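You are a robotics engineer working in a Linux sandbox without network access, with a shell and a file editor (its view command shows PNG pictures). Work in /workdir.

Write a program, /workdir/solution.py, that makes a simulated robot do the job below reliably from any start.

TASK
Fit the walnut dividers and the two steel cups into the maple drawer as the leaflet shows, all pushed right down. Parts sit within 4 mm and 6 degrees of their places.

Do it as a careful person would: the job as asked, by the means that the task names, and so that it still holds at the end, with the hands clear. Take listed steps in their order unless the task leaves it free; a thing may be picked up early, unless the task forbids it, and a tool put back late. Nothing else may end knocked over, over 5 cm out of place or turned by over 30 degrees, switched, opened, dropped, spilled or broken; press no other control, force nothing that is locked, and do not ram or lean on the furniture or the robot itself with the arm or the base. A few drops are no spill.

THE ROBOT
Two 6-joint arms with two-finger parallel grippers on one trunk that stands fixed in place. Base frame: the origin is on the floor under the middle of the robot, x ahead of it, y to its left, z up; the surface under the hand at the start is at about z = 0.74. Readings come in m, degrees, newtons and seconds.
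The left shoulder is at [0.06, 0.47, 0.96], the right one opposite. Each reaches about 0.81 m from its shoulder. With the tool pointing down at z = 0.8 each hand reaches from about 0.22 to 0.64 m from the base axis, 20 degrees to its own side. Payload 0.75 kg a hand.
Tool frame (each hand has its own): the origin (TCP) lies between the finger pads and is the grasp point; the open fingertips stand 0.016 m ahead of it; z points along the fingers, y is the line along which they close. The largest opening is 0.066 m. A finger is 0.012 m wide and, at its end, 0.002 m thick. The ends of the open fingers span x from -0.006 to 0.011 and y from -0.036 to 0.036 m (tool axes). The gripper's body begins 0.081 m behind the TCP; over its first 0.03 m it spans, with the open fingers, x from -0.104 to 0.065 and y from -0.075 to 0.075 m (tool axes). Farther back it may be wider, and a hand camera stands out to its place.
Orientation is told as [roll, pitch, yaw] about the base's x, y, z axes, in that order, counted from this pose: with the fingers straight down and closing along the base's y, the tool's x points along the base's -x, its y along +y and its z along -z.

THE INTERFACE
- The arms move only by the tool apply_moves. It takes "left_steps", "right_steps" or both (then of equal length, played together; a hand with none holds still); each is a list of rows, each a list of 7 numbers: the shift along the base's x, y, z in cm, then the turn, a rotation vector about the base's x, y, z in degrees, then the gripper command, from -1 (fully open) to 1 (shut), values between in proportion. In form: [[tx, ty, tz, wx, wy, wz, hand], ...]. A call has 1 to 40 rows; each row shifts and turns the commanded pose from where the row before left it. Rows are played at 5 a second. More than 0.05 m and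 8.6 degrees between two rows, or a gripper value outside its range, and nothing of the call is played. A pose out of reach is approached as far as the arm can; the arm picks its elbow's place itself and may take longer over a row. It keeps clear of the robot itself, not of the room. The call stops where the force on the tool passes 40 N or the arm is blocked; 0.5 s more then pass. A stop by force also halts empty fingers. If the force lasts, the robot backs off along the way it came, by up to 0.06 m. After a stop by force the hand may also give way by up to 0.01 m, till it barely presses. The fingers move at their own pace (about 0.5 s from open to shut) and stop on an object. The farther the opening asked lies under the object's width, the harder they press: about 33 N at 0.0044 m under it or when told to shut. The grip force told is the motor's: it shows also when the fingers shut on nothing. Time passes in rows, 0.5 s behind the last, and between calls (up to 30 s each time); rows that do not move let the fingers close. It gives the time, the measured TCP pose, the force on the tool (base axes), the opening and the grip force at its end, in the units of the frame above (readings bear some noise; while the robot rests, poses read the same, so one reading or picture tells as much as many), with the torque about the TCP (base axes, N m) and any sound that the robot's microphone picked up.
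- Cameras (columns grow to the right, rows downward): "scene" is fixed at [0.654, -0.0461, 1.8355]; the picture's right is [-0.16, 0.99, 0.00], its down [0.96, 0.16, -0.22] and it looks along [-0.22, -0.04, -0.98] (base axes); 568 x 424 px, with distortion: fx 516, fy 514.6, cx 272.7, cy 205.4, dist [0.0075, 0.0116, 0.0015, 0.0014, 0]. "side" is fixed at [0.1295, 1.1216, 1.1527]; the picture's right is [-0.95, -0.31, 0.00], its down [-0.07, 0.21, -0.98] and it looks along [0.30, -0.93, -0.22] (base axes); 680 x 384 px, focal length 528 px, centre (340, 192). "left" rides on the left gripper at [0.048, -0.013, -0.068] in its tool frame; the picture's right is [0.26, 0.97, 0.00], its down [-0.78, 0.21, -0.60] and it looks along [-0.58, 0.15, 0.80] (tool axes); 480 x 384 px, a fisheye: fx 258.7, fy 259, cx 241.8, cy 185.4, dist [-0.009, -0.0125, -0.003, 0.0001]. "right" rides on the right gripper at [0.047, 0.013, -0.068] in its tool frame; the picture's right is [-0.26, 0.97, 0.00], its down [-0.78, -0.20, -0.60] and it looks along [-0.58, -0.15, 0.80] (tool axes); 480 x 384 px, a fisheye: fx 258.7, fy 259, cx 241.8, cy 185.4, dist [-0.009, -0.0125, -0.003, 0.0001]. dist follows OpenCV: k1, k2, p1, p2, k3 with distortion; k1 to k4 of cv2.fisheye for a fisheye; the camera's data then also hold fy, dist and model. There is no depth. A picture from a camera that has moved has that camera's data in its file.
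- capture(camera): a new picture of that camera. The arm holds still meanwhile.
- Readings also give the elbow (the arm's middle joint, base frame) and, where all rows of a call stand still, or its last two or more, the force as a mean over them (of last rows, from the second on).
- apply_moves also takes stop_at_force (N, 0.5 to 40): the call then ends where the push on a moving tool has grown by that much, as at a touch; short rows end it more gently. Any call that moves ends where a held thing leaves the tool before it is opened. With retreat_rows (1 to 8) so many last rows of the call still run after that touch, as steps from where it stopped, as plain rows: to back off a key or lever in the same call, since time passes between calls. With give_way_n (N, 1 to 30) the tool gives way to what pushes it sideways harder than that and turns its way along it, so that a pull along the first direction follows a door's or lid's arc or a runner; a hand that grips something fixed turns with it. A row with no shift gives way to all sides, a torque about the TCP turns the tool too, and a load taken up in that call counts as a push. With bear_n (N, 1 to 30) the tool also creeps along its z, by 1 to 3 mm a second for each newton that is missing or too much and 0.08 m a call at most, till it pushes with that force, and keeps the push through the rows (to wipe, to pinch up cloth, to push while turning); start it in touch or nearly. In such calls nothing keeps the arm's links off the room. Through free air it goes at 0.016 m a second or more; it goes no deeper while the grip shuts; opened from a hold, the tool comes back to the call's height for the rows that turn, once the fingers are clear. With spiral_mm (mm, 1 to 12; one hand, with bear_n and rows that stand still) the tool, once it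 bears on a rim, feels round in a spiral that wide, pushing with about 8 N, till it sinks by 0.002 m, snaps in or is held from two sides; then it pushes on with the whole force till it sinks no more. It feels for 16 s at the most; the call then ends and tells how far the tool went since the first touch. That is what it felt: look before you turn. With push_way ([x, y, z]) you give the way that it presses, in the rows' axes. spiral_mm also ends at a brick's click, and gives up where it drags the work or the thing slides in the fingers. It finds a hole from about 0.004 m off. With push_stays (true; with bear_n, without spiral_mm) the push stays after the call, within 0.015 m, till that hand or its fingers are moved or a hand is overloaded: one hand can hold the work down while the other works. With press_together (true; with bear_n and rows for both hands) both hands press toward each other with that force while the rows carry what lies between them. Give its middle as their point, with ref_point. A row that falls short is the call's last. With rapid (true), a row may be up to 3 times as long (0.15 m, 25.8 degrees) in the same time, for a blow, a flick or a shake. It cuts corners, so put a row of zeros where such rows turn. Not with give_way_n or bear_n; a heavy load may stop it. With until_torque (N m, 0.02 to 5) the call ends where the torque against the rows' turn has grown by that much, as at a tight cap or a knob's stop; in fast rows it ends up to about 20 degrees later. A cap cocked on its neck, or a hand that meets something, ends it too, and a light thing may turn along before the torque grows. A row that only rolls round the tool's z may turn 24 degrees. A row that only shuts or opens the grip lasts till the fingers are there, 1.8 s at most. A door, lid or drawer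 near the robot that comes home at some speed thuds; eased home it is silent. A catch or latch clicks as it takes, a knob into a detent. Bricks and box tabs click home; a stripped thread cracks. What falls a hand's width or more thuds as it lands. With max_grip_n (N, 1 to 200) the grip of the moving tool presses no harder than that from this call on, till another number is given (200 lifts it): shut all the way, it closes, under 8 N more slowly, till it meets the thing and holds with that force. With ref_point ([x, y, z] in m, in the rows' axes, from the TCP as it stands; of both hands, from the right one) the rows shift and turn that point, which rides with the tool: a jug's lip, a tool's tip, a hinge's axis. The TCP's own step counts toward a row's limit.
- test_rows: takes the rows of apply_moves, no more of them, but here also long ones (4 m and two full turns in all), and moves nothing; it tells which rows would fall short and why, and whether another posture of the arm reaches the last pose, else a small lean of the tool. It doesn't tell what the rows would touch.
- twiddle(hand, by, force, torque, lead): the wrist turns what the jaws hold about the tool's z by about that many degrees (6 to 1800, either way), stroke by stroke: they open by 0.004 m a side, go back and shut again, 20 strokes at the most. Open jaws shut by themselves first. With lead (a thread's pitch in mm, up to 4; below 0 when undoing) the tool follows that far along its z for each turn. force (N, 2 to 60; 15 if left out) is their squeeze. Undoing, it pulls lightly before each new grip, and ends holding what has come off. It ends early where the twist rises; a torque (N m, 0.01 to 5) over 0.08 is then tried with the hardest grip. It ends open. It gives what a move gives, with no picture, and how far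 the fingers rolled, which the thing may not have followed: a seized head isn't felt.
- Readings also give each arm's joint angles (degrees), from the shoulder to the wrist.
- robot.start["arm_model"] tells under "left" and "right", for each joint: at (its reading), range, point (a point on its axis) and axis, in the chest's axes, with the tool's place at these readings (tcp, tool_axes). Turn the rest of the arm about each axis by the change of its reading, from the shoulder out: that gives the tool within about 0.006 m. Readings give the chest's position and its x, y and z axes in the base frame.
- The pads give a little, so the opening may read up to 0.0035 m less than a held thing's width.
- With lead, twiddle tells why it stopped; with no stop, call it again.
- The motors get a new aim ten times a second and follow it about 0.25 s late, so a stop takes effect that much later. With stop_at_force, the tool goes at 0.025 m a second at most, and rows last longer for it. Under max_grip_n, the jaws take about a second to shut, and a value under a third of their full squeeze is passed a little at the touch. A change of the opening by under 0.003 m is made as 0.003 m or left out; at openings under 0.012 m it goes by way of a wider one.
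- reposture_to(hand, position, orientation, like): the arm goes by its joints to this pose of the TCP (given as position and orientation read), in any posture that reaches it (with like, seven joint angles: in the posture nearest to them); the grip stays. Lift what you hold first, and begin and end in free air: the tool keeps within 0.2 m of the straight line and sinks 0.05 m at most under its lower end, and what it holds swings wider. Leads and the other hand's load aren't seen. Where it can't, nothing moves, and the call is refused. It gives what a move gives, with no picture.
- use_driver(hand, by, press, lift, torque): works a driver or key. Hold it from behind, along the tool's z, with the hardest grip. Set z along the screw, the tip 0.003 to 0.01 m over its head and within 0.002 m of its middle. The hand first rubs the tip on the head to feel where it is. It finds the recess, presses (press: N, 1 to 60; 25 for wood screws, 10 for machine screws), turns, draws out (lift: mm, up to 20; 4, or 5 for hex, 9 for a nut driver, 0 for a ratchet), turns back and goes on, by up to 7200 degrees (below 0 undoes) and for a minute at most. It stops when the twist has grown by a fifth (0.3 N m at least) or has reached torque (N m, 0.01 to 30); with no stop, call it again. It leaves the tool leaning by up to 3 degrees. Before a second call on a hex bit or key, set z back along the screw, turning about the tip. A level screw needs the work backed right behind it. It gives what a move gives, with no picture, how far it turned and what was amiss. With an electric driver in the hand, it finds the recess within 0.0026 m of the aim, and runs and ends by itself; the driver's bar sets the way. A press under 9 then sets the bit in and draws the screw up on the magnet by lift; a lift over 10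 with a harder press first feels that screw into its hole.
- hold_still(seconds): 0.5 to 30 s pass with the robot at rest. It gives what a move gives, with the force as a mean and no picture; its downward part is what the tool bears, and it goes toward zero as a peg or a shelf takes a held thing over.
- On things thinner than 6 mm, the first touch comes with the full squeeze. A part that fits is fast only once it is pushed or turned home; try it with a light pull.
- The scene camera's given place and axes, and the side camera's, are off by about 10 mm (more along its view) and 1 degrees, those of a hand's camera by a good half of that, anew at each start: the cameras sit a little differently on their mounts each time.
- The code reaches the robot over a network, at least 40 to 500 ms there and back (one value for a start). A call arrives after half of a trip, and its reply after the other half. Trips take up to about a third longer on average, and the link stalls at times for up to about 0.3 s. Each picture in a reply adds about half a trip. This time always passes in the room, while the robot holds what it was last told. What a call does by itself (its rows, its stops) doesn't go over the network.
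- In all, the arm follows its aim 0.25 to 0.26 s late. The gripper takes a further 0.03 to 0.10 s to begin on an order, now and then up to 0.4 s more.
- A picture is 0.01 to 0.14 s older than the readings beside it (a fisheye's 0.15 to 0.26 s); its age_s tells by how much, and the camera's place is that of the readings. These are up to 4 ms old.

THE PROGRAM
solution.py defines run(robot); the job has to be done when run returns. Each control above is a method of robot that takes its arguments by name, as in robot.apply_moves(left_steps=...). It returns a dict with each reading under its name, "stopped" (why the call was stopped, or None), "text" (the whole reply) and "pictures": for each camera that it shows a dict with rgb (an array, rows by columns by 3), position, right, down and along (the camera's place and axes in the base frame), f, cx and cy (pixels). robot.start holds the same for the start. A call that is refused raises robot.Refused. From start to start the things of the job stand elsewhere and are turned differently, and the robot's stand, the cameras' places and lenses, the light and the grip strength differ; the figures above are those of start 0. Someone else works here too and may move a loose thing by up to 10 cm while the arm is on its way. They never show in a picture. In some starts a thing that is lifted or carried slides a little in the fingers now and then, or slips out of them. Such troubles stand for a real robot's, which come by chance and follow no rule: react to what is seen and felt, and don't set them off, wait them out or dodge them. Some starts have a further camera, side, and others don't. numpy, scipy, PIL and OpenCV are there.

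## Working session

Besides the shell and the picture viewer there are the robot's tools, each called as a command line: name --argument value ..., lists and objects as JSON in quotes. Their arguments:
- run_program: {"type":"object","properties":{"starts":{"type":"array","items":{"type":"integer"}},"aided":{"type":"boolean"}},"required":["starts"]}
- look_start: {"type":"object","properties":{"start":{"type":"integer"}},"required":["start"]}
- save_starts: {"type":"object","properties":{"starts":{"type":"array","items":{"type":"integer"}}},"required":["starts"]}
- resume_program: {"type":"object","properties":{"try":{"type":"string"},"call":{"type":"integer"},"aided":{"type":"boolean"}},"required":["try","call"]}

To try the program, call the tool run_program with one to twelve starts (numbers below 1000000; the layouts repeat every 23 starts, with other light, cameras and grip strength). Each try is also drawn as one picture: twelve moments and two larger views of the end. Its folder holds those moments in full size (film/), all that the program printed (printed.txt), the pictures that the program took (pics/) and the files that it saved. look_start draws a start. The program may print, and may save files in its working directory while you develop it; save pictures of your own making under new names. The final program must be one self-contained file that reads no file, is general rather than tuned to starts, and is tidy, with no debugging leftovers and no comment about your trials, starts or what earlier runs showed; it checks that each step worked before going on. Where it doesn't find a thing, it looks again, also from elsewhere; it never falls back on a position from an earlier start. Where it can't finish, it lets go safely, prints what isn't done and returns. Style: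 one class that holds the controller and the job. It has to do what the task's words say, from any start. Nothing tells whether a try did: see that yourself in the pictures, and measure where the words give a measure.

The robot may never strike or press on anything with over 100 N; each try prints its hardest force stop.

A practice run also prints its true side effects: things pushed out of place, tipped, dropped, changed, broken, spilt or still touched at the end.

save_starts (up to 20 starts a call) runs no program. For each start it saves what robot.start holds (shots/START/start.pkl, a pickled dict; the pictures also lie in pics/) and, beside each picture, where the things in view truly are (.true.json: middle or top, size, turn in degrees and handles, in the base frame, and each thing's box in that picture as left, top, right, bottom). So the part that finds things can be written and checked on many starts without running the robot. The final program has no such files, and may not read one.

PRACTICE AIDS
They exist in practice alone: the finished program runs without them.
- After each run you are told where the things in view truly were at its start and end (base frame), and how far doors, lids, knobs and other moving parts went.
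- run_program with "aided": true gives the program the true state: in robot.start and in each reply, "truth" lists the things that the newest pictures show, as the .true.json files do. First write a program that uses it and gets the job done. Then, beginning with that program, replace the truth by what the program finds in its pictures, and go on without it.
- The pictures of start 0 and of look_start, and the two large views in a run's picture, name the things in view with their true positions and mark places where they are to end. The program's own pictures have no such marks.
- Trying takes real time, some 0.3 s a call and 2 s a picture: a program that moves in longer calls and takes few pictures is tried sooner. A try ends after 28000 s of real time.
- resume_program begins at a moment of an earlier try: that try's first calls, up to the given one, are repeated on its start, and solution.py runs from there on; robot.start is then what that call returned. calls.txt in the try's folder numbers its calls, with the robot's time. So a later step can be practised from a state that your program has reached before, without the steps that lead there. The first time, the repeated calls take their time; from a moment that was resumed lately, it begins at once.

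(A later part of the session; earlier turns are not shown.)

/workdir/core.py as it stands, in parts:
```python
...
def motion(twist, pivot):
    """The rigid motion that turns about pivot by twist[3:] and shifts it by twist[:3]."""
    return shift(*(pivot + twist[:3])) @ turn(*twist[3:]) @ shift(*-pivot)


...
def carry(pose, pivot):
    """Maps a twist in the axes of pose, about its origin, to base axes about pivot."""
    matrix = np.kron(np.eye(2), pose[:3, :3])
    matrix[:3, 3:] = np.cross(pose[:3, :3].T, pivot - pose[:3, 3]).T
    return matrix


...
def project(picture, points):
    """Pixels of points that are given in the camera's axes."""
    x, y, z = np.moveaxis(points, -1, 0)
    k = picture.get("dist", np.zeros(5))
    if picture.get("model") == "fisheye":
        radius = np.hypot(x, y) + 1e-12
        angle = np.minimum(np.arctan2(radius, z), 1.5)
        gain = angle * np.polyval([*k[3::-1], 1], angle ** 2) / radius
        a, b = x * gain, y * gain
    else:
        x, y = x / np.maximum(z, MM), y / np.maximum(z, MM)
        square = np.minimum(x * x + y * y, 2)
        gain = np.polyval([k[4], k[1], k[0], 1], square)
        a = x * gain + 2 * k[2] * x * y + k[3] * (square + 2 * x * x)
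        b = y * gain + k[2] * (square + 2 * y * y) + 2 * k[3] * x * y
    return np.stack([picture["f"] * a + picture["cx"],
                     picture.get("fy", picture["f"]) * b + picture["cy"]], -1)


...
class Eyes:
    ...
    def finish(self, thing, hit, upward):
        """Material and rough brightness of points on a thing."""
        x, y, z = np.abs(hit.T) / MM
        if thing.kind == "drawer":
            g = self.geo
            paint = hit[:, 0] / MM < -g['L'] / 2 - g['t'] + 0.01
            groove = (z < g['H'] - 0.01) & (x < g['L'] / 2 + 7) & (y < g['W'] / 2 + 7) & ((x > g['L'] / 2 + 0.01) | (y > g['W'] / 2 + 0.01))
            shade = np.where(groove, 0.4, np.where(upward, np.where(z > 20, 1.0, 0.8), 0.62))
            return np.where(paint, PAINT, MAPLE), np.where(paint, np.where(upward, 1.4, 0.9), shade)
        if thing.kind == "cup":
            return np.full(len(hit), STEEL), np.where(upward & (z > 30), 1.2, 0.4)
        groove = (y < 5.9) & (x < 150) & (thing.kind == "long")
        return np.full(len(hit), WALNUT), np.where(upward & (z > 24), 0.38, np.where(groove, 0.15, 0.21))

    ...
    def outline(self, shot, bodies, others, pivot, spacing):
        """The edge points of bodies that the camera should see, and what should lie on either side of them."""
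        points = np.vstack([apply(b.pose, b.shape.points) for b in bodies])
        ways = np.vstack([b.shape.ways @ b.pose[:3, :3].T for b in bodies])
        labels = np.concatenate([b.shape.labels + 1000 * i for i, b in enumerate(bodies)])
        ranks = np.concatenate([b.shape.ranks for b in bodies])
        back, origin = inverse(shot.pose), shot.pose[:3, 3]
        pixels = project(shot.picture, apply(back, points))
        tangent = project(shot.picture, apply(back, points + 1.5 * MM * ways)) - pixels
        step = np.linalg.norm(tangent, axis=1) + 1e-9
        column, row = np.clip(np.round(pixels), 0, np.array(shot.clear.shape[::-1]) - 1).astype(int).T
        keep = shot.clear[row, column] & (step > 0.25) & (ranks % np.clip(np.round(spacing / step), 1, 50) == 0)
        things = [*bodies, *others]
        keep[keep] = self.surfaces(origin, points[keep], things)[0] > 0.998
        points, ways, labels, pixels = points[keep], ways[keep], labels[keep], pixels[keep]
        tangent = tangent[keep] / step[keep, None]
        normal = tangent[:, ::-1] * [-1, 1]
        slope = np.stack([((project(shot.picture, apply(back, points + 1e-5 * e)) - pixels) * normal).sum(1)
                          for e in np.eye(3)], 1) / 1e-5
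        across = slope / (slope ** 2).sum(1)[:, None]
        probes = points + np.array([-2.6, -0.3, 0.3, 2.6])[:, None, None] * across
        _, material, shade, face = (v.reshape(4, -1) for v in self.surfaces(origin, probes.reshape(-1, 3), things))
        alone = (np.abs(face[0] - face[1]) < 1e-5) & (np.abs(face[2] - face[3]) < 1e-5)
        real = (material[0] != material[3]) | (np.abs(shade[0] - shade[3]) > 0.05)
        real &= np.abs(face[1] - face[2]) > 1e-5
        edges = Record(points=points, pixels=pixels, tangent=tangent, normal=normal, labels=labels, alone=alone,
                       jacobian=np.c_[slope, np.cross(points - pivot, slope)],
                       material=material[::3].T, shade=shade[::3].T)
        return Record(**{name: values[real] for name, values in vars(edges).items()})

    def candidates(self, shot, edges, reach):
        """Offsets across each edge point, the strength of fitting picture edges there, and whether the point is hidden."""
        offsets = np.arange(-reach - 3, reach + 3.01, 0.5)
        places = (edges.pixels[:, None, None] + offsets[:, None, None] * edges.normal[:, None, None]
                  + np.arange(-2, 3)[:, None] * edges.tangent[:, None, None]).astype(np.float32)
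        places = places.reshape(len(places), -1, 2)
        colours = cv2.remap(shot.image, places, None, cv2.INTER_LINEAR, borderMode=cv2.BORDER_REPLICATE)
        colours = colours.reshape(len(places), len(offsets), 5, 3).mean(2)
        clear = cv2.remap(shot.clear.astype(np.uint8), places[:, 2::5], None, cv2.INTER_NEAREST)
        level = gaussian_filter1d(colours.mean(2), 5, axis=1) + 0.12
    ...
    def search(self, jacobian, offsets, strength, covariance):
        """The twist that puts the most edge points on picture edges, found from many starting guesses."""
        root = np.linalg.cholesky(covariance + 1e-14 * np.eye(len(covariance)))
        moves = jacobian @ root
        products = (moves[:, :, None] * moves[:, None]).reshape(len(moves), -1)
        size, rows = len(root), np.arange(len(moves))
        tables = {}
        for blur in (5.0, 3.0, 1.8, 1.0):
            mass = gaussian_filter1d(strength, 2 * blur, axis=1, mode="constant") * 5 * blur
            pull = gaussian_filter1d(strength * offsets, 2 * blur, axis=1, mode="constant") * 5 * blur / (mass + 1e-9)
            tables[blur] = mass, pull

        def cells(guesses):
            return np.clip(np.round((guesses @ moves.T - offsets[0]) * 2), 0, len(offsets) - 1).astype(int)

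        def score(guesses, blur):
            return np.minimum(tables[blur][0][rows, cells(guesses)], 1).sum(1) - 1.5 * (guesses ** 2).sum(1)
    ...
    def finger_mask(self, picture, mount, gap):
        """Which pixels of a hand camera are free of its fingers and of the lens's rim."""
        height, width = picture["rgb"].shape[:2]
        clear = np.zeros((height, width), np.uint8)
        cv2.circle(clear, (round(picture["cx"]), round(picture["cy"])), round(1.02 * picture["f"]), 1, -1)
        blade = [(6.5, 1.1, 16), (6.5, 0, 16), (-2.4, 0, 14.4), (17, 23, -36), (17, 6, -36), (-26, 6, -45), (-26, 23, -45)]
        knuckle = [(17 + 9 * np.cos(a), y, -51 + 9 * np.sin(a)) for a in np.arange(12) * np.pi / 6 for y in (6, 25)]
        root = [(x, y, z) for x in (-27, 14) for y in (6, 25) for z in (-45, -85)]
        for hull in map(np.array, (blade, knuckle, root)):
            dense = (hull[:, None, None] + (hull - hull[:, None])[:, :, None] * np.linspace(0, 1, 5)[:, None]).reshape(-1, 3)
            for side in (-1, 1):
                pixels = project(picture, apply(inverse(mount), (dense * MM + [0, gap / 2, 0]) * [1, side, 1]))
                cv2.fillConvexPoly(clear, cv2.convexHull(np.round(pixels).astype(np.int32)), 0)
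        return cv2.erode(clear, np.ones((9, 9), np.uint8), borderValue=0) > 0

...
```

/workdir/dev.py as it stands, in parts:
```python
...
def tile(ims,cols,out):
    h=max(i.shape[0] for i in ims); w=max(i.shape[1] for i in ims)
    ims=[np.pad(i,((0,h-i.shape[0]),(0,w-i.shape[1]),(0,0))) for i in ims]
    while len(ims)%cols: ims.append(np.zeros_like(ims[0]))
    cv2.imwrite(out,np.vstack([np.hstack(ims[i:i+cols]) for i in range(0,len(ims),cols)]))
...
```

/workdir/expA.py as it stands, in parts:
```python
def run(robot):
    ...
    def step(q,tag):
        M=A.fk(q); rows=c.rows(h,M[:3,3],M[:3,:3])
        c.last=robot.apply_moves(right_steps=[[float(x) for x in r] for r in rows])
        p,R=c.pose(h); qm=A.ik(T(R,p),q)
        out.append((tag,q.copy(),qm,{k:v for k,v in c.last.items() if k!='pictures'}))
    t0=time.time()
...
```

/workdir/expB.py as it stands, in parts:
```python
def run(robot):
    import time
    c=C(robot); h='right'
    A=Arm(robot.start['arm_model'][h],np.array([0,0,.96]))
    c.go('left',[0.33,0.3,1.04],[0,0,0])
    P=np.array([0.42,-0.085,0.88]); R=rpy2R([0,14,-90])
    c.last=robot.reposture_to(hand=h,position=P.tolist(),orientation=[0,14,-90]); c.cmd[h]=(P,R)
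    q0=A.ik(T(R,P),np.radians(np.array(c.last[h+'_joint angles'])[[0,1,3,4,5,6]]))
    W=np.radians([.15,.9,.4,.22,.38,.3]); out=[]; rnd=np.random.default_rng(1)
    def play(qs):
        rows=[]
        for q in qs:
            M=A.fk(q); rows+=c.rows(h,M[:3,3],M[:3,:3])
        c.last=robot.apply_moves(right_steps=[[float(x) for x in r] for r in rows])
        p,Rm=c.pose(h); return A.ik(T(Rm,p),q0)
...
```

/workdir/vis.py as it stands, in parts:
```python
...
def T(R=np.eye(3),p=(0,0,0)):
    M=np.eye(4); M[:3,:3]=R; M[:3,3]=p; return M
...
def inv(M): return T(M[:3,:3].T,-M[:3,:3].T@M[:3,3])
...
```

View /workdir/tmp/m.png

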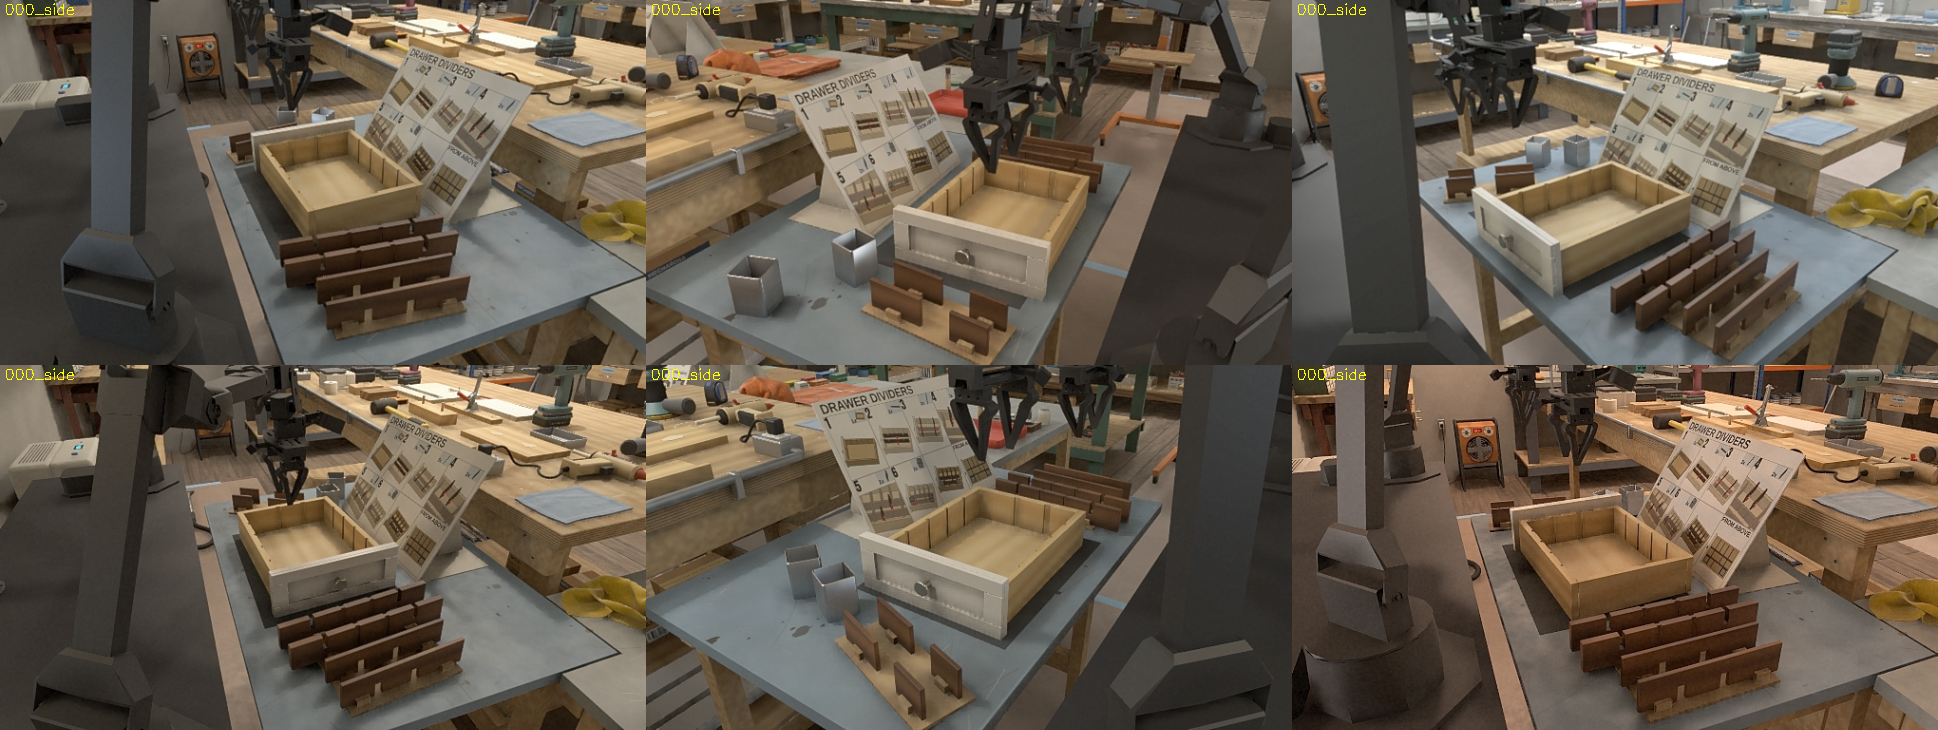

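```bash
mkdir -p /workdir/src && cd /workdir/src && cat > a_head.py <<'EOF'
"""Fits the walnut dividers and the steel cups into the maple drawer, in the leaflet's order."""
from itertools import product
from types import SimpleNamespace as Record

import cv2
import numpy as np
from scipy.linalg import block_diag
from scipy.ndimage import gaussian_filter1d
from scipy.spatial.transform import Rotation

MM = 1e-3
DEG = np.pi / 180
TABLE = 0.74
AIR, MAPLE, WALNUT, PAINT, STEEL = range(5)

# The drawer in mm: u runs from its front to its back, v across it, both from the middle of its inside.
HALF_U, HALF_V, WALL, RIM, FLOOR, GROOVE = 151.5, 111.5, 13.7, 74.5, 10.0, 4.0
LONG_V, CROSS_U, SHORT_U = (-49.4, 18.8), 91.6, 30.0
PART_SIZES = {"long": (308, 12, 50), "cross": (228, 7, 50), "medium": (92, 7, 50),
              "short": (61, 7, 50), "cup": (54, 54, 72)}
WEIGHTS = {"long": 1.2, "cross": 0.5, "medium": 0.2, "short": 0.15, "cup": 1.0}
# The leaflet's steps: kind, u, v, turn in degrees, and the height of the highest edge that the part has to pass.
PLACES = [("long", 0, LONG_V[0], 0, RIM), ("long", 0, LONG_V[1], 0, RIM),
          ("cross", CROSS_U, 0, 90, RIM), ("cross", -CROSS_U, 0, 90, RIM),
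          ("medium", SHORT_U, 68.6, 90, RIM), ("medium", -SHORT_U, 68.6, 90, RIM),
          ("short", SHORT_U, -15.3, 90, FLOOR + 50), ("short", -SHORT_U, -83.9, 90, RIM),
          ("cup", 123.3, -83.4, 0, RIM), ("cup", -123.3, -83.4, 0, RIM)]
# The rests: half length and half width, and the dividers that stand on each.
RESTS = {"long rest": ((105, 100), [("long", 0, 79.7), ("long", 0, 26.8), ("cross", 0, -26.0), ("cross", 0, -78.8)]),
         "short rest": ((110, 45), [("medium", 55, 27.5), ("medium", 55, -27.5), ("short", -70, 27.5), ("short", -70, -27.5)])}

JOINT_AXES = np.eye(3)[[2, 1, 1, 2, 1, 2]]
JOINT_RANGE = np.array([[-100, -60, 22, -120, 15, -168], [100, 76, 155, 120, 120, 168]]) * DEG
FRICTION = np.array([0.13, 0.8, 0.35, 0.18, 0.3, 0.25]) * DEG
FULL_GAP = 66 * MM


def frame(rotation=np.eye(3), position=(0, 0, 0)):
    pose = np.eye(4)
    pose[:3, :3], pose[:3, 3] = rotation, position
    return pose


def shift(x=0.0, y=0.0, z=0.0):
    return frame(position=(x, y, z))


def turn(x=0.0, y=0.0, z=0.0):
    return frame(cv2.Rodrigues(np.array([x, y, z], float))[0])


def inverse(pose):
    return np.linalg.inv(pose)


def apply(pose, points):
    return points @ pose[:3, :3].T + pose[:3, 3]


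def motion(twist, pivot=np.zeros(3)):
    """The rigid motion that turns about pivot by twist[3:] and shifts it by twist[:3]."""
    return shift(*(pivot + twist[:3])) @ turn(*twist[3:]) @ shift(*-pivot)


def twist_between(start, end):
    """Shift and rotation vector, in base axes, from one pose to another."""
    return np.r_[end[:3, 3] - start[:3, 3], Rotation.from_matrix(end[:3, :3] @ start[:3, :3].T).as_rotvec()]


def carry(pose, pivot):
    """Maps a twist in the axes of pose, about its origin, to base axes about pivot."""
    matrix = np.kron(np.eye(2), pose[:3, :3])
    matrix[:3, 3:] = np.cross(pose[:3, :3].T, pivot - pose[:3, 3]).T
    return matrix


def ramp(value, low, high):
    return np.clip((value - low) / (high - low), 0, 1)


def camera_pose(picture):
    axes = np.array([picture["right"], picture["down"], picture["along"]], float).T
    return frame(Rotation.from_matrix(axes).as_matrix(), picture["position"])


def project(picture, points):
    """Pixels of points that are given in the camera's axes."""
    x, y, z = np.moveaxis(points, -1, 0)
    k = picture.get("dist", np.zeros(5))
    if picture.get("model") == "fisheye":
        radius = np.hypot(x, y) + 1e-12
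        angle = np.minimum(np.arctan2(radius, z), 1.5)
        gain = angle * np.polyval([*k[3::-1], 1], angle ** 2) / radius
        a, b = x * gain, y * gain
    else:
        x, y = x / np.maximum(z, MM), y / np.maximum(z, MM)
        square = np.minimum(x * x + y * y, 2)
        gain = np.polyval([k[4], k[1], k[0], 1], square)
        a = x * gain + 2 * k[2] * x * y + k[3] * (square + 2 * x * x)
        b = y * gain + k[2] * (square + 2 * y * y) + 2 * k[3] * x * y
    return np.stack([picture["f"] * a + picture["cx"],
                     picture.get("fy", picture["f"]) * b + picture["cy"]], -1)


def bulk(blocks):
    """A shape that is only avoided, from boxes (x0, x1, y0, y1, z0, z1 in mm)."""
    return Record(boxes=np.array(blocks, float).reshape(-1, 3, 2).transpose(0, 2, 1) * MM)


def solid(blocks, cuts=()):
    """A shape that is also looked for: blocks minus cuts, with points along its outer edges."""
    boxes = np.array([*blocks, *cuts], float) * MM
    grid = [np.unique(boxes[:, 2 * a:2 * a + 2]) for a in range(3)]
    filled = np.zeros([len(g) + 1 for g in grid], bool)
    for i, box in enumerate(boxes):
        cells = [slice(*np.searchsorted(grid[a], box[2 * a:2 * a + 2]) + 1) for a in range(3)]
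        filled[tuple(cells)] = i < len(blocks)
    points, ways, labels, ranks = [], [], [], []
    for a in range(3):
        b, c = (a + 1) % 3, (a + 2) % 3
        cell = filled.transpose(a, b, c)
        code = cell[:, :-1, :-1] + 2 * cell[:, 1:, :-1] + 4 * cell[:, :-1, 1:] + 8 * cell[:, 1:, 1:]
        for j, k in np.ndindex(code.shape[1:]):
            changes = np.flatnonzero(np.diff(code[:, j, k]))
            for first, last in zip(changes, changes[1:]):
                if code[first + 1, j, k] in (1, 2, 4, 8):
                    count = max(1, round((grid[a][last] - grid[a][first]) / (1.5 * MM)))
                    line = np.zeros((count, 3))
                    line[:, a] = np.linspace(grid[a][first], grid[a][last], 2 * count + 1)[1::2]
                    line[:, b], line[:, c] = grid[b][j], grid[c][k]
                    points.append(line)
                    ways.append(np.tile(np.eye(3)[a], (count, 1)))
                    labels.append(np.full(count, len(labels)))
                    ranks.append(np.arange(count) - count // 2)
    cover, left = [], filled.copy()
    while left.any():
        low = np.argwhere(left)[0]
        high = low + 1
        for a in (2, 0, 1):
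            while filled[tuple(map(slice, low, high + np.eye(3, dtype=int)[a]))].all():
                high[a] += 1
        left[tuple(map(slice, low, high))] = False
        cover.append([[grid[a][corner[a] - 1] for a in range(3)] for corner in (low, high)])
    return Record(boxes=np.array(cover), points=np.vstack(points), ways=np.vstack(ways),
                  labels=np.concatenate(labels), ranks=np.concatenate(ranks))


def block(x, y, z):
    return (-x / 2, x / 2, -y / 2, y / 2, -z / 2, z / 2)


def make_shapes():
    u, v = HALF_U + WALL, HALF_V + WALL
    cuts = {
        "drawer": [(-HALF_U, HALF_U, -HALF_V, HALF_V, FLOOR, RIM),
                   *[(-HALF_U - GROOVE, HALF_U + GROOVE, at - 6.7, at + 6.7, FLOOR, RIM) for at in LONG_V],
                   *[(at - 4.3, at + 4.3, -HALF_V - GROOVE, HALF_V + GROOVE, FLOOR, RIM)
                     for at in (-CROSS_U, -SHORT_U, SHORT_U, CROSS_U)]],
        "long": [*[(at - 4.2, at + 4.2, -6, 6, -0.5, 25) for at in (-CROSS_U, CROSS_U)],
                 *[(at - 4.2, at + 4.2, y, y + 3, -25, 25) for at in (-SHORT_U, SHORT_U) for y in (-6, 3)]],
        "cross": [(at - 6.9, at + 6.9, -3.5, 3.5, -25, 1) for at in LONG_V],
        "cup": [(-25.8, 25.8, -25.8, 25.8, -34.8, 36)]}
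    shapes = {kind: solid([block(*size)], cuts.get(kind, ())) for kind, size in PART_SIZES.items()}
    shapes["drawer"] = solid([(-u, u, -v, v, 0, RIM), (-u - 18.8, -u, -137, 137, 0, 100)], cuts["drawer"])
    shapes["leaflet"] = bulk([(-97 + 18.5 * i, 97, -210, 210, 0, 26.5 * (i + 1)) for i in range(10)])
    shapes["table"] = bulk([(-500, 1500, -1200, 1200, -100, 0), (-500, 150, -1200, 1200, 0, 130)])
    shapes.update({kind: bulk([(-x, x, -y, y, 0, 19)]) for kind, ((x, y), _) in RESTS.items()})
    return shapes


def hand_shape(gap, fingers=True):
    """The gripper with its cameras, in tool axes."""
    slices = [(-4, 8, 3, 11, 16), (-6, 10, 5, 6, 11), (-9, 11, 8, -1, 6), (-12, 12, 11, -9, -1),
              (-16, 14, 15, -18, -9), (-20, 17, 20, -30, -18), (-25, 22, 25, -42, -30), (-27, 31, 28, -81, -42)]
    half = gap / 2 / MM
    blades = [(x0, x1, *sorted([side * half, side * (half + y)]), z0, z1)
              for x0, x1, y, z0, z1 in slices for side in (-1, 1)]
    return bulk(blades * fingers + [(-27, 27, -75, 75, -108, -81), (40, 66, -27, 27, -92, -62),
                                    (-110, -30, -22, 22, -148, -97), (-35, 35, -35, 35, -225, -108)])


def distance(shape, poses, other, other_pose):
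    """A lower bound on the gap between shape, at each of poses, and another shape."""
    relative = inverse(other_pose) @ np.reshape(poses, (-1, 4, 4))
    own = relative[:, :3, :3].transpose(0, 2, 1)
    crossed = np.cross(own[:, :, None], np.eye(3)).reshape(-1, 9, 3) + [1e-9, 0, 0]
    axes = np.concatenate([own, np.broadcast_to(np.eye(3), own.shape),
                           crossed / np.linalg.norm(crossed, axis=2, keepdims=True)], 1)
    turned = axes @ relative[:, :3, :3]
    middles = turned @ shape.boxes.mean(1).T + axes @ relative[:, :3, 3:]
    halves = np.abs(turned) @ np.diff(shape.boxes, axis=1)[:, 0].T / 2
    gaps = np.full(len(relative), np.inf)
    for low, high in other.boxes:
        apart = np.abs(middles - (axes @ (low + high) / 2)[..., None]) - halves - (np.abs(axes) @ (high - low) / 2)[..., None]
        gaps = np.minimum(gaps, apart.max(1).min(1))
    return gaps


def forward(arm, angles):
    """The tool's pose, how it moves with each joint, and the forearm's pose."""
    pose, joints = shift(*arm.shoulder), []
    for axis, angle, link in zip(JOINT_AXES, angles, arm.links):
        pose = pose @ turn(*axis * angle)
        joints.append(pose)
        pose = pose @ shift(z=link)
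    axes = np.array([joint[:3, :3] @ axis for joint, axis in zip(joints, JOINT_AXES)])
    levers = pose[:3, 3] - np.array(joints)[:, :3, 3]
    return pose, np.c_[np.cross(axes, levers), axes].T, joints[2]


def backward(arm, poses):
    """Joint angles for tool poses; the elbow is straight for those out of reach."""
    upper, fore, hand = arm.links[[1, 2, 4]]
    x, y, z = np.moveaxis(poses[..., :3, 3] - hand * poses[..., :3, 2] - arm.shoulder, -1, 0)
    waist = np.arctan2(y, x)
    elbow = np.arccos(np.clip((x * x + y * y + z * z - upper ** 2 - fore ** 2) / (2 * upper * fore), -1, 1))
    lift = np.arctan2(np.hypot(x, y), z) - np.arctan2(fore * np.sin(elbow), upper + fore * np.cos(elbow))
    forearm = Rotation.from_euler("ZY", np.stack([waist, lift + elbow], -1).reshape(-1, 2)).as_matrix()
    wrist = forearm.reshape(*waist.shape, 3, 3).swapaxes(-1, -2) @ poses[..., :3, :3]
    return np.stack([waist, lift, elbow, np.arctan2(wrist[..., 1, 2], wrist[..., 0, 2]),
                     np.arccos(np.clip(wrist[..., 2, 2], -1, 1)), np.arctan2(wrist[..., 2, 1], -wrist[..., 2, 0])], -1)


def strain(arm, poses):
    """A cost that grows as poses near the arm's limits, and is infinite beyond them."""
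    angles = backward(arm, poses)
    spare = np.minimum(angles - JOINT_RANGE[0], JOINT_RANGE[1] - angles).min(-1) / DEG
    return np.where(spare > 0, 2 * ramp(spare, 18, 0) ** 2, np.inf)

EOF
cat > b_model.py <<'EOF'

class DrawerFitter:
    """Keeps one estimate of the arms, cameras and things, corrects it by every picture, and does the job."""

    def __init__(self, robot):
        self.robot = robot
        self.shapes = make_shapes()
        self.nodes, self.doubt = [], np.zeros((0, 0))
        self.arms = [self.add_arm(name, side) for name, side in (("left", 1), ("right", -1))]
        self.scene = self.add("camera", None, camera_pose(robot.start["pictures"]["scene"]), 8, 0.8,
                              name="scene", gain=None)
        self.add("table", None, shift(z=TABLE), 0, 0)
        self.drawer, self.parts = None, []
        self.places = [Record(kind=kind, part=None, mouth=(mouth - FLOOR) * MM,
                              local=shift(u * MM, v * MM, (FLOOR + PART_SIZES[kind][2] / 2) * MM) @ turn(z=yaw * DEG))
                       for kind, u, v, yaw, mouth in PLACES]

    # The estimate: a tree of poses with one covariance, six numbers for each node.

    def add(self, kind, parent, local, shifts, turns, **more):
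        first = len(self.doubt)
        node = Record(slot=slice(first, first + 6), kind=kind, shape=self.shapes.get(kind), **more)
        self.nodes.append(node)
        self.doubt = block_diag(self.doubt, np.zeros((6, 6)))
        self.settle(node, parent, local, shifts, turns)
        return node

    def add_arm(self, name, side):
        start = self.robot.start
        model = start["arm_model"][name]
        shoulder, elbow, wrist, tool = *np.array(model["point"])[[1, 3, 5]], np.array(model["tcp"])
        upper, fore, hand = np.linalg.norm([elbow - shoulder, wrist - elbow, tool - wrist], axis=1)
        arm = Record(shoulder=shoulder + start["chest position"], links=np.array([0, upper, fore, 0, hand, 0]))
        reading = self.reading(start, name)
        angles = backward(arm, reading)
        arm = self.add("hand", None, reading, 0, 0, name=name, side=side, **vars(arm), angles=angles, aim=angles,
                       errors=np.zeros(6), bias=np.zeros(6), slack=np.zeros(6), gap=FULL_GAP, grip=-1.0, held=None)
        self.doubt[arm.slot, arm.slot] += np.diag(np.array([1.5, 1.5, 2, 2, 2, 2]) * DEG) ** 2
        picture = start["pictures"][name]
        mount = inverse(reading) @ camera_pose(picture)
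        mount = shift(*self.fingertip_offset(picture, mount, start[name + "_finger_gap"])) @ mount
        arm.camera = self.add("camera", arm, mount, 0.3, 0, name=name, gain=None)
        swing = np.linalg.inv(carry(mount, np.zeros(3)))[:, 3:] * 0.6 * DEG
        self.doubt[arm.camera.slot, arm.camera.slot] += swing @ swing.T
        return arm

    @staticmethod
    def reading(reply, name):
        rotation = Rotation.from_euler("xyz", reply[name + "_orientation"], degrees=True).as_matrix()
        return frame(rotation @ np.diag([-1.0, 1, -1]), reply[name + "_position"])

    def settle(self, node, parent, local, shifts, turns):
        """Starts a node's estimate afresh, with deviations in mm and degrees along its own axes."""
        node.parent, node.local = parent, local
        self.doubt[node.slot], self.doubt[:, node.slot] = 0, 0
        self.unsettle(node, shifts, turns)
        self.refresh()

    def unsettle(self, node, shifts, turns):
        self.doubt[node.slot, node.slot] += np.diag(np.r_[np.ones(3) * shifts * MM, np.ones(3) * turns * DEG] ** 2 + 1e-14)

    def refresh(self):
        for node in self.nodes:
            if node.kind == "hand":
                node.local, node.levers, node.forearm = forward(node, node.angles + node.errors)
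                node.shape = hand_shape(node.gap)
        for node in self.nodes:
            node.pose, parent = node.local, node.parent
            while parent:
                node.pose, parent = parent.local @ node.pose, parent.parent

    def levers(self, node, pivot):
        """How a node moves about pivot with each number of the estimate."""
        matrix = np.zeros((6, len(self.doubt)))
        while node:
            matrix[:, node.slot] = (carry(shift(*node.pose[:3, 3]), pivot) @ node.levers if node.kind == "hand"
                                    else carry(node.pose, pivot))
            node = node.parent
        return matrix

    def nudge(self, step):
        for node in self.nodes:
            if node.kind == "hand":
                node.errors = node.errors + step[node.slot]
            else:
                node.local = node.local @ motion(step[node.slot])
        self.refresh()

    def family(self, node):
        """The visible things that move as one with a node."""
        return [node] * (node.kind not in RESTS) + [part for part in self.parts if part.parent is node]

EOF
cat > c_eyes.py <<'EOF'
    # Seeing: the things' modelled edges are fitted to the edges in a picture.

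    def shoot(self, camera, picture=None):
        """Takes a picture and scales its colours so that lit maple has a green of 1."""
        picture = picture or self.robot.capture(camera=camera.name)["pictures"][camera.name]
        image = cv2.GaussianBlur(picture["rgb"].astype(np.float32), (0, 0), 0.7)
        colours = image[::3, ::3].reshape(-1, 3)
        red, yellow = -np.diff(np.log(colours + 3)).T
        maple = (red > 0.06) & (red < 0.32) & (yellow > 0.25) & (yellow < 0.52) & (colours[:, 1] > 70)
        if camera.gain is None or maple.mean() > 0.15:
            camera.gain = np.full(3, 140.0)
            if maple.sum() > 200:
                green = np.percentile(colours[maple, 1], 85)
                maple &= colours[:, 1] > 0.75 * green
                camera.gain = green * np.exp([np.median(red[maple]) - 0.18, 0, 0.38 - np.median(yellow[maple])])
        if camera.parent:
            clear = self.finger_mask(picture, camera.local, camera.parent.gap)
            self.doubt[camera.parent.slot, camera.parent.slot] += np.eye(6) * (0.03 * DEG) ** 2
        else:
            clear = np.pad(np.ones(np.subtract(image.shape[:2], 8), bool), 4)
        return Record(camera=camera, picture=picture, clear=clear, image=image / camera.gain.astype(np.float32))

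    @staticmethod
    def finger_mask(picture, mount, gap):
        """Which pixels of a hand camera are free of its fingers and of the lens's rim."""
        clear = np.zeros(picture["rgb"].shape[:2], np.uint8)
        cv2.circle(clear, (round(picture["cx"]), round(picture["cy"])), round(1.02 * picture["f"]), 1, -1)
        blade = [(6.5, 1.1, 16), (6.5, 0, 16), (-2.4, 0, 14.4), (17, 23, -36), (17, 6, -36), (-26, 6, -45), (-26, 23, -45)]
        knuckle = [(18 + 11 * np.cos(a), y, -50 + 11 * np.sin(a)) for a in np.arange(12) * np.pi / 6 for y in (6, 26)]
        root = [(x, y, z) for x in (-27, 14) for y in (6, 25) for z in (-45, -85)]
        for hull in map(np.array, (blade, knuckle, root)):
            dense = (hull[:, None, None] + (hull - hull[:, None])[:, :, None] * np.linspace(0, 1, 5)[:, None]).reshape(-1, 3)
            for side in (-1, 1):
                pixels = project(picture, apply(inverse(mount), (dense * MM + [0, gap / 2, 0]) * [1, side, 1]))
                cv2.fillConvexPoly(clear, cv2.convexHull(np.round(pixels).astype(np.int32)), 0)
        return cv2.erode(clear, np.ones((9, 9), np.uint8), borderValue=0) > 0

    def fingertip_offset(self, picture, mount, gap):
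        """The shift of a hand camera, in tool axes, that lays the fingers' modelled edges on those in its picture."""
        light = cv2.GaussianBlur(picture["rgb"].astype(np.float32), (0, 0), 0.8).mean(2) + 10
        lines = np.array([[[8.18, 4.81, 11.88], [13.93, 15.75, -15.21]], [[-4.34, 0.69, 9.61], [-15.13, 3.58, -21.25]]])
        ends = np.vstack([(lines * MM + [0, gap / 2, 0]) * [1, side, 1] for side in (1, -1)])
        way = np.repeat(ends[:, 1] - ends[:, 0], 16, 0)
        points = np.repeat(ends[:, 0], 16, 0) + way * np.tile(np.linspace(0, 1, 16), 4)[:, None]
        inside = np.repeat(ends.reshape(2, -1, 3).mean(1), 32, 0)
        offset = np.zeros(3)
        for reach, deviation in ((40, 5 * MM), (8, 1.5 * MM), (4, 0.5 * MM)):
            back = inverse(shift(*offset) @ mount)
            pixels = project(picture, apply(back, points))
            normal = (project(picture, apply(back, points + 0.01 * way)) - pixels)[:, ::-1] * [-1, 1]
            outward = np.sign((normal * (pixels - project(picture, apply(back, inside)))).sum(1))
            normal *= (outward / np.linalg.norm(normal, axis=1))[:, None]
            slope = np.stack([((project(picture, apply(back, points - 1e-5 * e)) - pixels) * normal).sum(1)
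                              for e in np.eye(3)], 1) / 1e-5
            offsets = np.arange(-reach - 4, reach + 4.01, 0.5)
            profile = cv2.remap(light, (pixels[:, None] + offsets[:, None] * normal[:, None]).astype(np.float32), None,
                                cv2.INTER_LINEAR, borderMode=cv2.BORDER_REPLICATE)
            rise = np.gradient(profile, axis=1)
            peak = (rise > np.roll(rise, 1, 1)) & (rise >= np.roll(rise, -1, 1)) & (np.abs(offsets) <= reach)
            strength = peak * ramp(np.log(np.roll(profile, -5, 1) / np.roll(profile, 5, 1)), 0.1, 0.6)
            offset += deviation * self.search(slope * deviation, offsets, strength * ramp(np.roll(profile, 6, 1), 90, 60))
        return offset

    @staticmethod
    def materials(colours):
        """How well colours suit each material; the first entry is for the dark robot."""
        logs = np.log(colours + 0.025)
        light, red, yellow = logs[..., 1], logs[..., 0] - logs[..., 1], logs[..., 1] - logs[..., 2]
        hue = red - 0.6 * yellow
        maple = ramp(yellow, 0.14, 0.27) * ramp(hue, 0.12, 0.03) * ramp(light, -1.9, -1.3)
        walnut = ramp(red, 0.15, 0.26) * ramp(hue, -0.07, 0.02) * ramp(light, -0.2, -0.55)
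        paint = ramp(yellow, 0.36, 0.24) * ramp(light, -1.1, -0.7) * ramp(red, -0.09, -0.03)
        steel = ramp(yellow, 0.42, 0.28) * ramp(red, 0.3, 0.2)
        dark = ramp(light, -0.7, -1.0) * ramp(red + yellow, 0.5, 0.35)
        return np.stack([dark, maple, walnut, paint, steel])

    @staticmethod
    def finish(thing, hit, upward):
        """Material and rough brightness of points on a thing."""
        x, y, z = np.abs(hit.T) / MM
        if thing.kind == "drawer":
            paint = hit[:, 0] / MM < 0.01 - HALF_U - WALL
            beyond = np.maximum(x - HALF_U, y - HALF_V)
            groove = (z < RIM - 0.01) & (beyond > 0.01) & (beyond < WALL / 2)
            shade = np.where(groove, 0.4, np.where(upward, np.where(z > 20, 1.0, 0.8), 0.62))
            return np.where(paint, PAINT, MAPLE), np.where(paint, np.where(upward, 1.4, 0.9), shade)
        if thing.kind == "cup":
            return STEEL, np.where(upward & (z > 30), 1.2, 0.4)
        if thing.kind == "hand":
            return AIR, 0
        groove = (y < 5.9) & (x < 150) & (thing.kind == "long")
        return WALNUT, np.where(upward & (z > 24), 0.38, np.where(groove, 0.15, 0.21))

    def surfaces(self, camera, targets):
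        """For rays from a camera through targets: distance, material, shade and face number of the first hit."""
        nearest = np.full(len(targets), np.inf)
        material, shade, face = np.zeros(len(targets), int), np.zeros(len(targets)), np.zeros(len(targets))
        things = [self.drawer, *self.parts, *[arm for arm in self.arms if arm is not camera.parent]]
        for number, thing in enumerate(filter(None, things)):
            back = inverse(thing.pose)
            start = apply(back, camera.pose[:3, 3])
            way = apply(back, targets) - start
            slope = 1 / np.where(np.abs(way) < 1e-12, 1e-12, way).T[:, :, None]
            low, high = (thing.shape.boxes - start).transpose(1, 2, 0)[:, :, None]
            enter = np.minimum(low * slope, high * slope)
            near = enter.max(0)
            near[(near > np.maximum(low * slope, high * slope).min(0)) | (near < 0)] = np.inf
            box = near.argmin(1)
            rays = np.flatnonzero(near[np.arange(len(box)), box] < nearest)
            nearest[rays] = near[rays, box[rays]]
            axis = enter[:, rays, box[rays]].argmax(0)
            hit = start + way[rays] * nearest[rays, None]
            face[rays] = 10 * number + 3 * axis + 1.5 + hit[np.arange(len(rays)), axis]
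            material[rays], shade[rays] = self.finish(thing, hit, np.abs(thing.pose[2, axis]) > 0.7)
        return nearest, material, shade, face

    def outline(self, shot, bodies, spacing):
        """The edge points of bodies that the camera should see, and what should lie on either side of them."""
        points = np.vstack([apply(body.pose, body.shape.points) for body in bodies])
        ways = np.vstack([body.shape.ways @ body.pose[:3, :3].T for body in bodies])
        labels = np.concatenate([body.shape.labels + 1000 * i for i, body in enumerate(bodies)])
        ranks = np.concatenate([body.shape.ranks for body in bodies])
        back, origin = inverse(shot.camera.pose), shot.camera.pose[:3, 3]
        pixels = project(shot.picture, apply(back, points))
        tangent = project(shot.picture, apply(back, points + 1.5 * MM * ways)) - pixels
        step = np.linalg.norm(tangent, axis=1) + 1e-9
        column, row = np.clip(np.round(pixels), 0, np.array(shot.clear.shape[::-1]) - 1).astype(int).T
        keep = shot.clear[row, column] & (step > 0.25) & (ranks % np.clip(np.round(spacing / step), 1, 50) == 0)
        keep[keep] = self.surfaces(shot.camera, points[keep])[0] > 0.998
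        points, labels, pixels, tangent = points[keep], labels[keep], pixels[keep], tangent[keep] / step[keep, None]
        normal = tangent[:, ::-1] * [-1, 1]
        slope = np.stack([((project(shot.picture, apply(back, points + 1e-5 * e)) - pixels) * normal).sum(1)
                          for e in np.eye(3)], 1) / 1e-5
        probes = points + np.array([-2.6, -0.3, 0.3, 2.6])[:, None, None] * slope / (slope ** 2).sum(1)[:, None]
        _, material, shade, face = (v.reshape(4, -1) for v in self.surfaces(shot.camera, probes.reshape(-1, 3)))
        same = np.abs(np.diff(face, axis=0)) < 1e-5
        real = ((material[0] != material[3]) | (np.abs(shade[0] - shade[3]) > 0.05)) & ~same[1]
        sweep, moves = np.c_[slope, np.cross(points - origin, slope)], np.zeros((len(points), len(self.doubt)))
        for i, body in enumerate(bodies):
            moves[labels // 1000 == i] = sweep[labels // 1000 == i] @ (self.levers(body, origin) - self.levers(shot.camera, origin))
        edges = dict(pixels=pixels, tangent=tangent, normal=normal, labels=labels, alone=same[0] & same[2],
                     moves=moves, material=material[::3].T, shade=shade[::3].T)
        return Record(**{name: values[real] for name, values in edges.items()})

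    def candidates(self, shot, edges, reach):
        """Offsets across each edge point, the strength of fitting picture edges there, and whether the point is hidden."""
        offsets = np.arange(-reach - 3, reach + 3.01, 0.5)
        places = (edges.pixels[:, None, None] + offsets[:, None, None] * edges.normal[:, None, None]
                  + np.arange(-2, 3)[:, None] * edges.tangent[:, None, None]).astype(np.float32)
        places = places.reshape(len(places), -1, 2)
        colours = cv2.remap(shot.image, places, None, cv2.INTER_LINEAR, borderMode=cv2.BORDER_REPLICATE)
        colours = colours.reshape(len(places), len(offsets), 5, 3).mean(2)
        clear = cv2.remap(shot.clear.astype(np.uint8), places[:, 2::5], None, cv2.INTER_NEAREST)
        level = gaussian_filter1d(colours.mean(2), 5, axis=1) + 0.12
        change = np.gradient(colours, 0.5, axis=1)
        bright = change.mean(2)
        tint = np.linalg.norm(change - bright[..., None] * colours / (colours.mean(2, keepdims=True) + 0.02), axis=2)
        sign = np.sign(edges.shade[:, 1] - edges.shade[:, 0])[:, None]
        unknown = np.isin(edges.material, (AIR, STEEL))
        mixed = edges.material[:, :1] != edges.material[:, 1:]
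        response = np.hypot(np.where(unknown.any(1)[:, None], bright, np.maximum(sign * bright, 0)), mixed * tint)
        suits, rows, fitting = self.materials(colours), np.arange(len(places)), 1
        for side, roll in ((0, 5), (1, -5)):
            own, other = edges.material[:, side], edges.material[:, 1 - side]
            suit = np.where((own == AIR)[:, None], 1 - 0.7 * suits[other, rows] * (other != STEEL)[:, None], suits[own, rows])
            fitting = fitting * np.roll(0.1 + 0.9 * suit, roll, 1)
        before, after = np.roll(response, 1, 1), np.roll(response, -1, 1)
        peak = (response > before) & (response >= after) & (np.abs(offsets) <= reach) & (clear > 0)
        peak &= response > 0.6 * np.maximum(np.roll(response, 4, 1), np.roll(response, -4, 1))
        contrast = (response / level / 0.03) ** 2
        exact = offsets + 0.25 * (before - after) / np.minimum(before - 2 * response + after, -1e-9)
        hidden = ((suits[0][:, len(offsets) // 2 + np.array([-5, 5])] > 0.5) & ~unknown).any(1)
        return offsets, peak * contrast / (1 + contrast) * fitting, np.where(peak, exact, 0), hidden

    @staticmethod
    def search(moves, offsets, strength):
        """The step, in standard deviations, that puts the most edge points on picture edges."""
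        _, sizes, basis = np.linalg.svd(moves / np.sqrt(len(moves)), full_matrices=False)
        basis = basis[:np.clip((sizes > 0.4).sum(), 1, 7)]
        moves, size, rows = moves @ basis.T, len(basis), np.arange(len(moves))
        products = (moves[:, :, None] * moves[:, None]).reshape(len(moves), -1)
        tables = {}
        for blur in (5.0, 3.0, 1.8, 1.0):
            mass, pull = (gaussian_filter1d(values, 2 * blur, axis=1, mode="constant") * 5 * blur
                          for values in (strength, strength * offsets))
            tables[blur] = mass, pull / (mass + 1e-9)

        def cells(guesses):
            return np.clip(np.round((guesses @ moves.T - offsets[0]) * 2), 0, len(offsets) - 1).astype(int)

        def best(guesses, blur, count):
            scores = np.minimum(tables[blur][0][rows, cells(guesses)], 1).sum(1) - 1.5 * (guesses ** 2).sum(1)
            return guesses[np.argsort(-scores)[:count]]

        def improve(guesses, blurs):
            for blur in blurs:
                index = cells(guesses)
                mass, pull = (table[rows, index] for table in tables[blur])
                weight = mass / (mass + 0.25) / (3 * blur) ** 2
                normal = (weight @ products).reshape(-1, size, size) + np.eye(size)
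                guesses = np.linalg.solve(normal, ((weight * pull) @ moves)[..., None])[..., 0]
            return guesses

        random = np.random.default_rng(0)
        soft = np.linalg.cholesky(np.linalg.inv(moves.T @ moves / len(moves) / 16 + np.eye(size)))
        guesses = np.vstack([np.zeros(size), best(random.normal(size=(1500, size)), 3.0, 120)])
        guesses = np.vstack([improve(guesses[:40], (5.0, 5.0)), guesses])
        for _ in range(3):
            leaders = best(improve(guesses, (3.0, 3.0, 1.8, 1.8, 1.8, 1.0, 1.0)), 1.0, 12)
            guesses = np.vstack([leaders, np.repeat(leaders, 9, 0) + random.normal(size=(108, size)) @ soft.T])
        return leaders[0] @ basis

    def fit(self, shot, bodies, least=0.55):
        """Corrects the estimate by the edges of bodies in a picture, if enough of them are there.

        Gives the share of their edges that was found for each body, or None where the fit is refused."""
        root, total = np.linalg.cholesky(self.doubt + 1e-14 * np.eye(len(self.doubt))), np.zeros(len(self.doubt))
        saved = [(node, dict(vars(node))) for node in self.nodes]
        unit, hit = np.eye(len(total)), None
        for stage in ("wide", "near", 2.5, 1.5, 1.5):
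            edges = self.outline(shot, bodies, 7 if isinstance(stage, str) else 4.5)
            if len(edges.pixels) < 10:
                hit = None
                break
            moves = edges.moves @ root
            if isinstance(stage, str):
                scope = unit if stage == "wide" else np.linalg.cholesky(np.linalg.inv(unit + moves.T @ moves / len(moves) / 25))
                reach = int(np.clip(2.5 * np.percentile(np.linalg.norm(moves @ scope, axis=1), 80) + 2, 4, 45))
                step = scope @ self.search(moves @ scope, *self.candidates(shot, edges, reach)[:2])
            else:
                _, strength, exact, hidden = self.candidates(shot, edges, 3)
                choice = (strength * np.exp(-0.5 * (exact / stage) ** 2)).argmax(1)
                found, offset = (values[np.arange(len(choice)), choice] for values in (strength, exact))
                _, edge, crowd = np.unique(edges.labels, return_inverse=True, return_counts=True)
                trust = found ** 2 * np.where(edges.alone, 1, 0.15) / (1 + crowd[edge] / 12) / 0.45 ** 2
                step = np.zeros(len(total))
                for _ in range(4):
                    miss = offset - moves @ step
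                    weighted = moves.T * trust / (1 + (miss / (0.45 * stage)) ** 2) ** 2
                    step = np.linalg.solve(weighted @ moves + unit, weighted @ offset - total)
                hit = (found > 0.25) & (np.abs(miss) < 1.0)
            self.nudge(root @ step)
            total += step
        self.note(shot, bodies, locals())
        if hit is None or hit.sum() < max(least * (hit | ~hidden).sum(), 10):
            for node, state in saved:
                vars(node).update(state)
            return None
        self.doubt = root @ np.linalg.solve(weighted @ moves + unit, root.T)
        counts = [np.bincount(edges.labels[chosen] // 1000, minlength=len(bodies)) for chosen in (hit, hit | ~hidden)]
        return np.where(counts[1] >= 10, counts[0] / np.maximum(counts[1], 1), np.nan)

    def note(self, shot, bodies, state):
        pass

EOF
```

```text
(no output)
```

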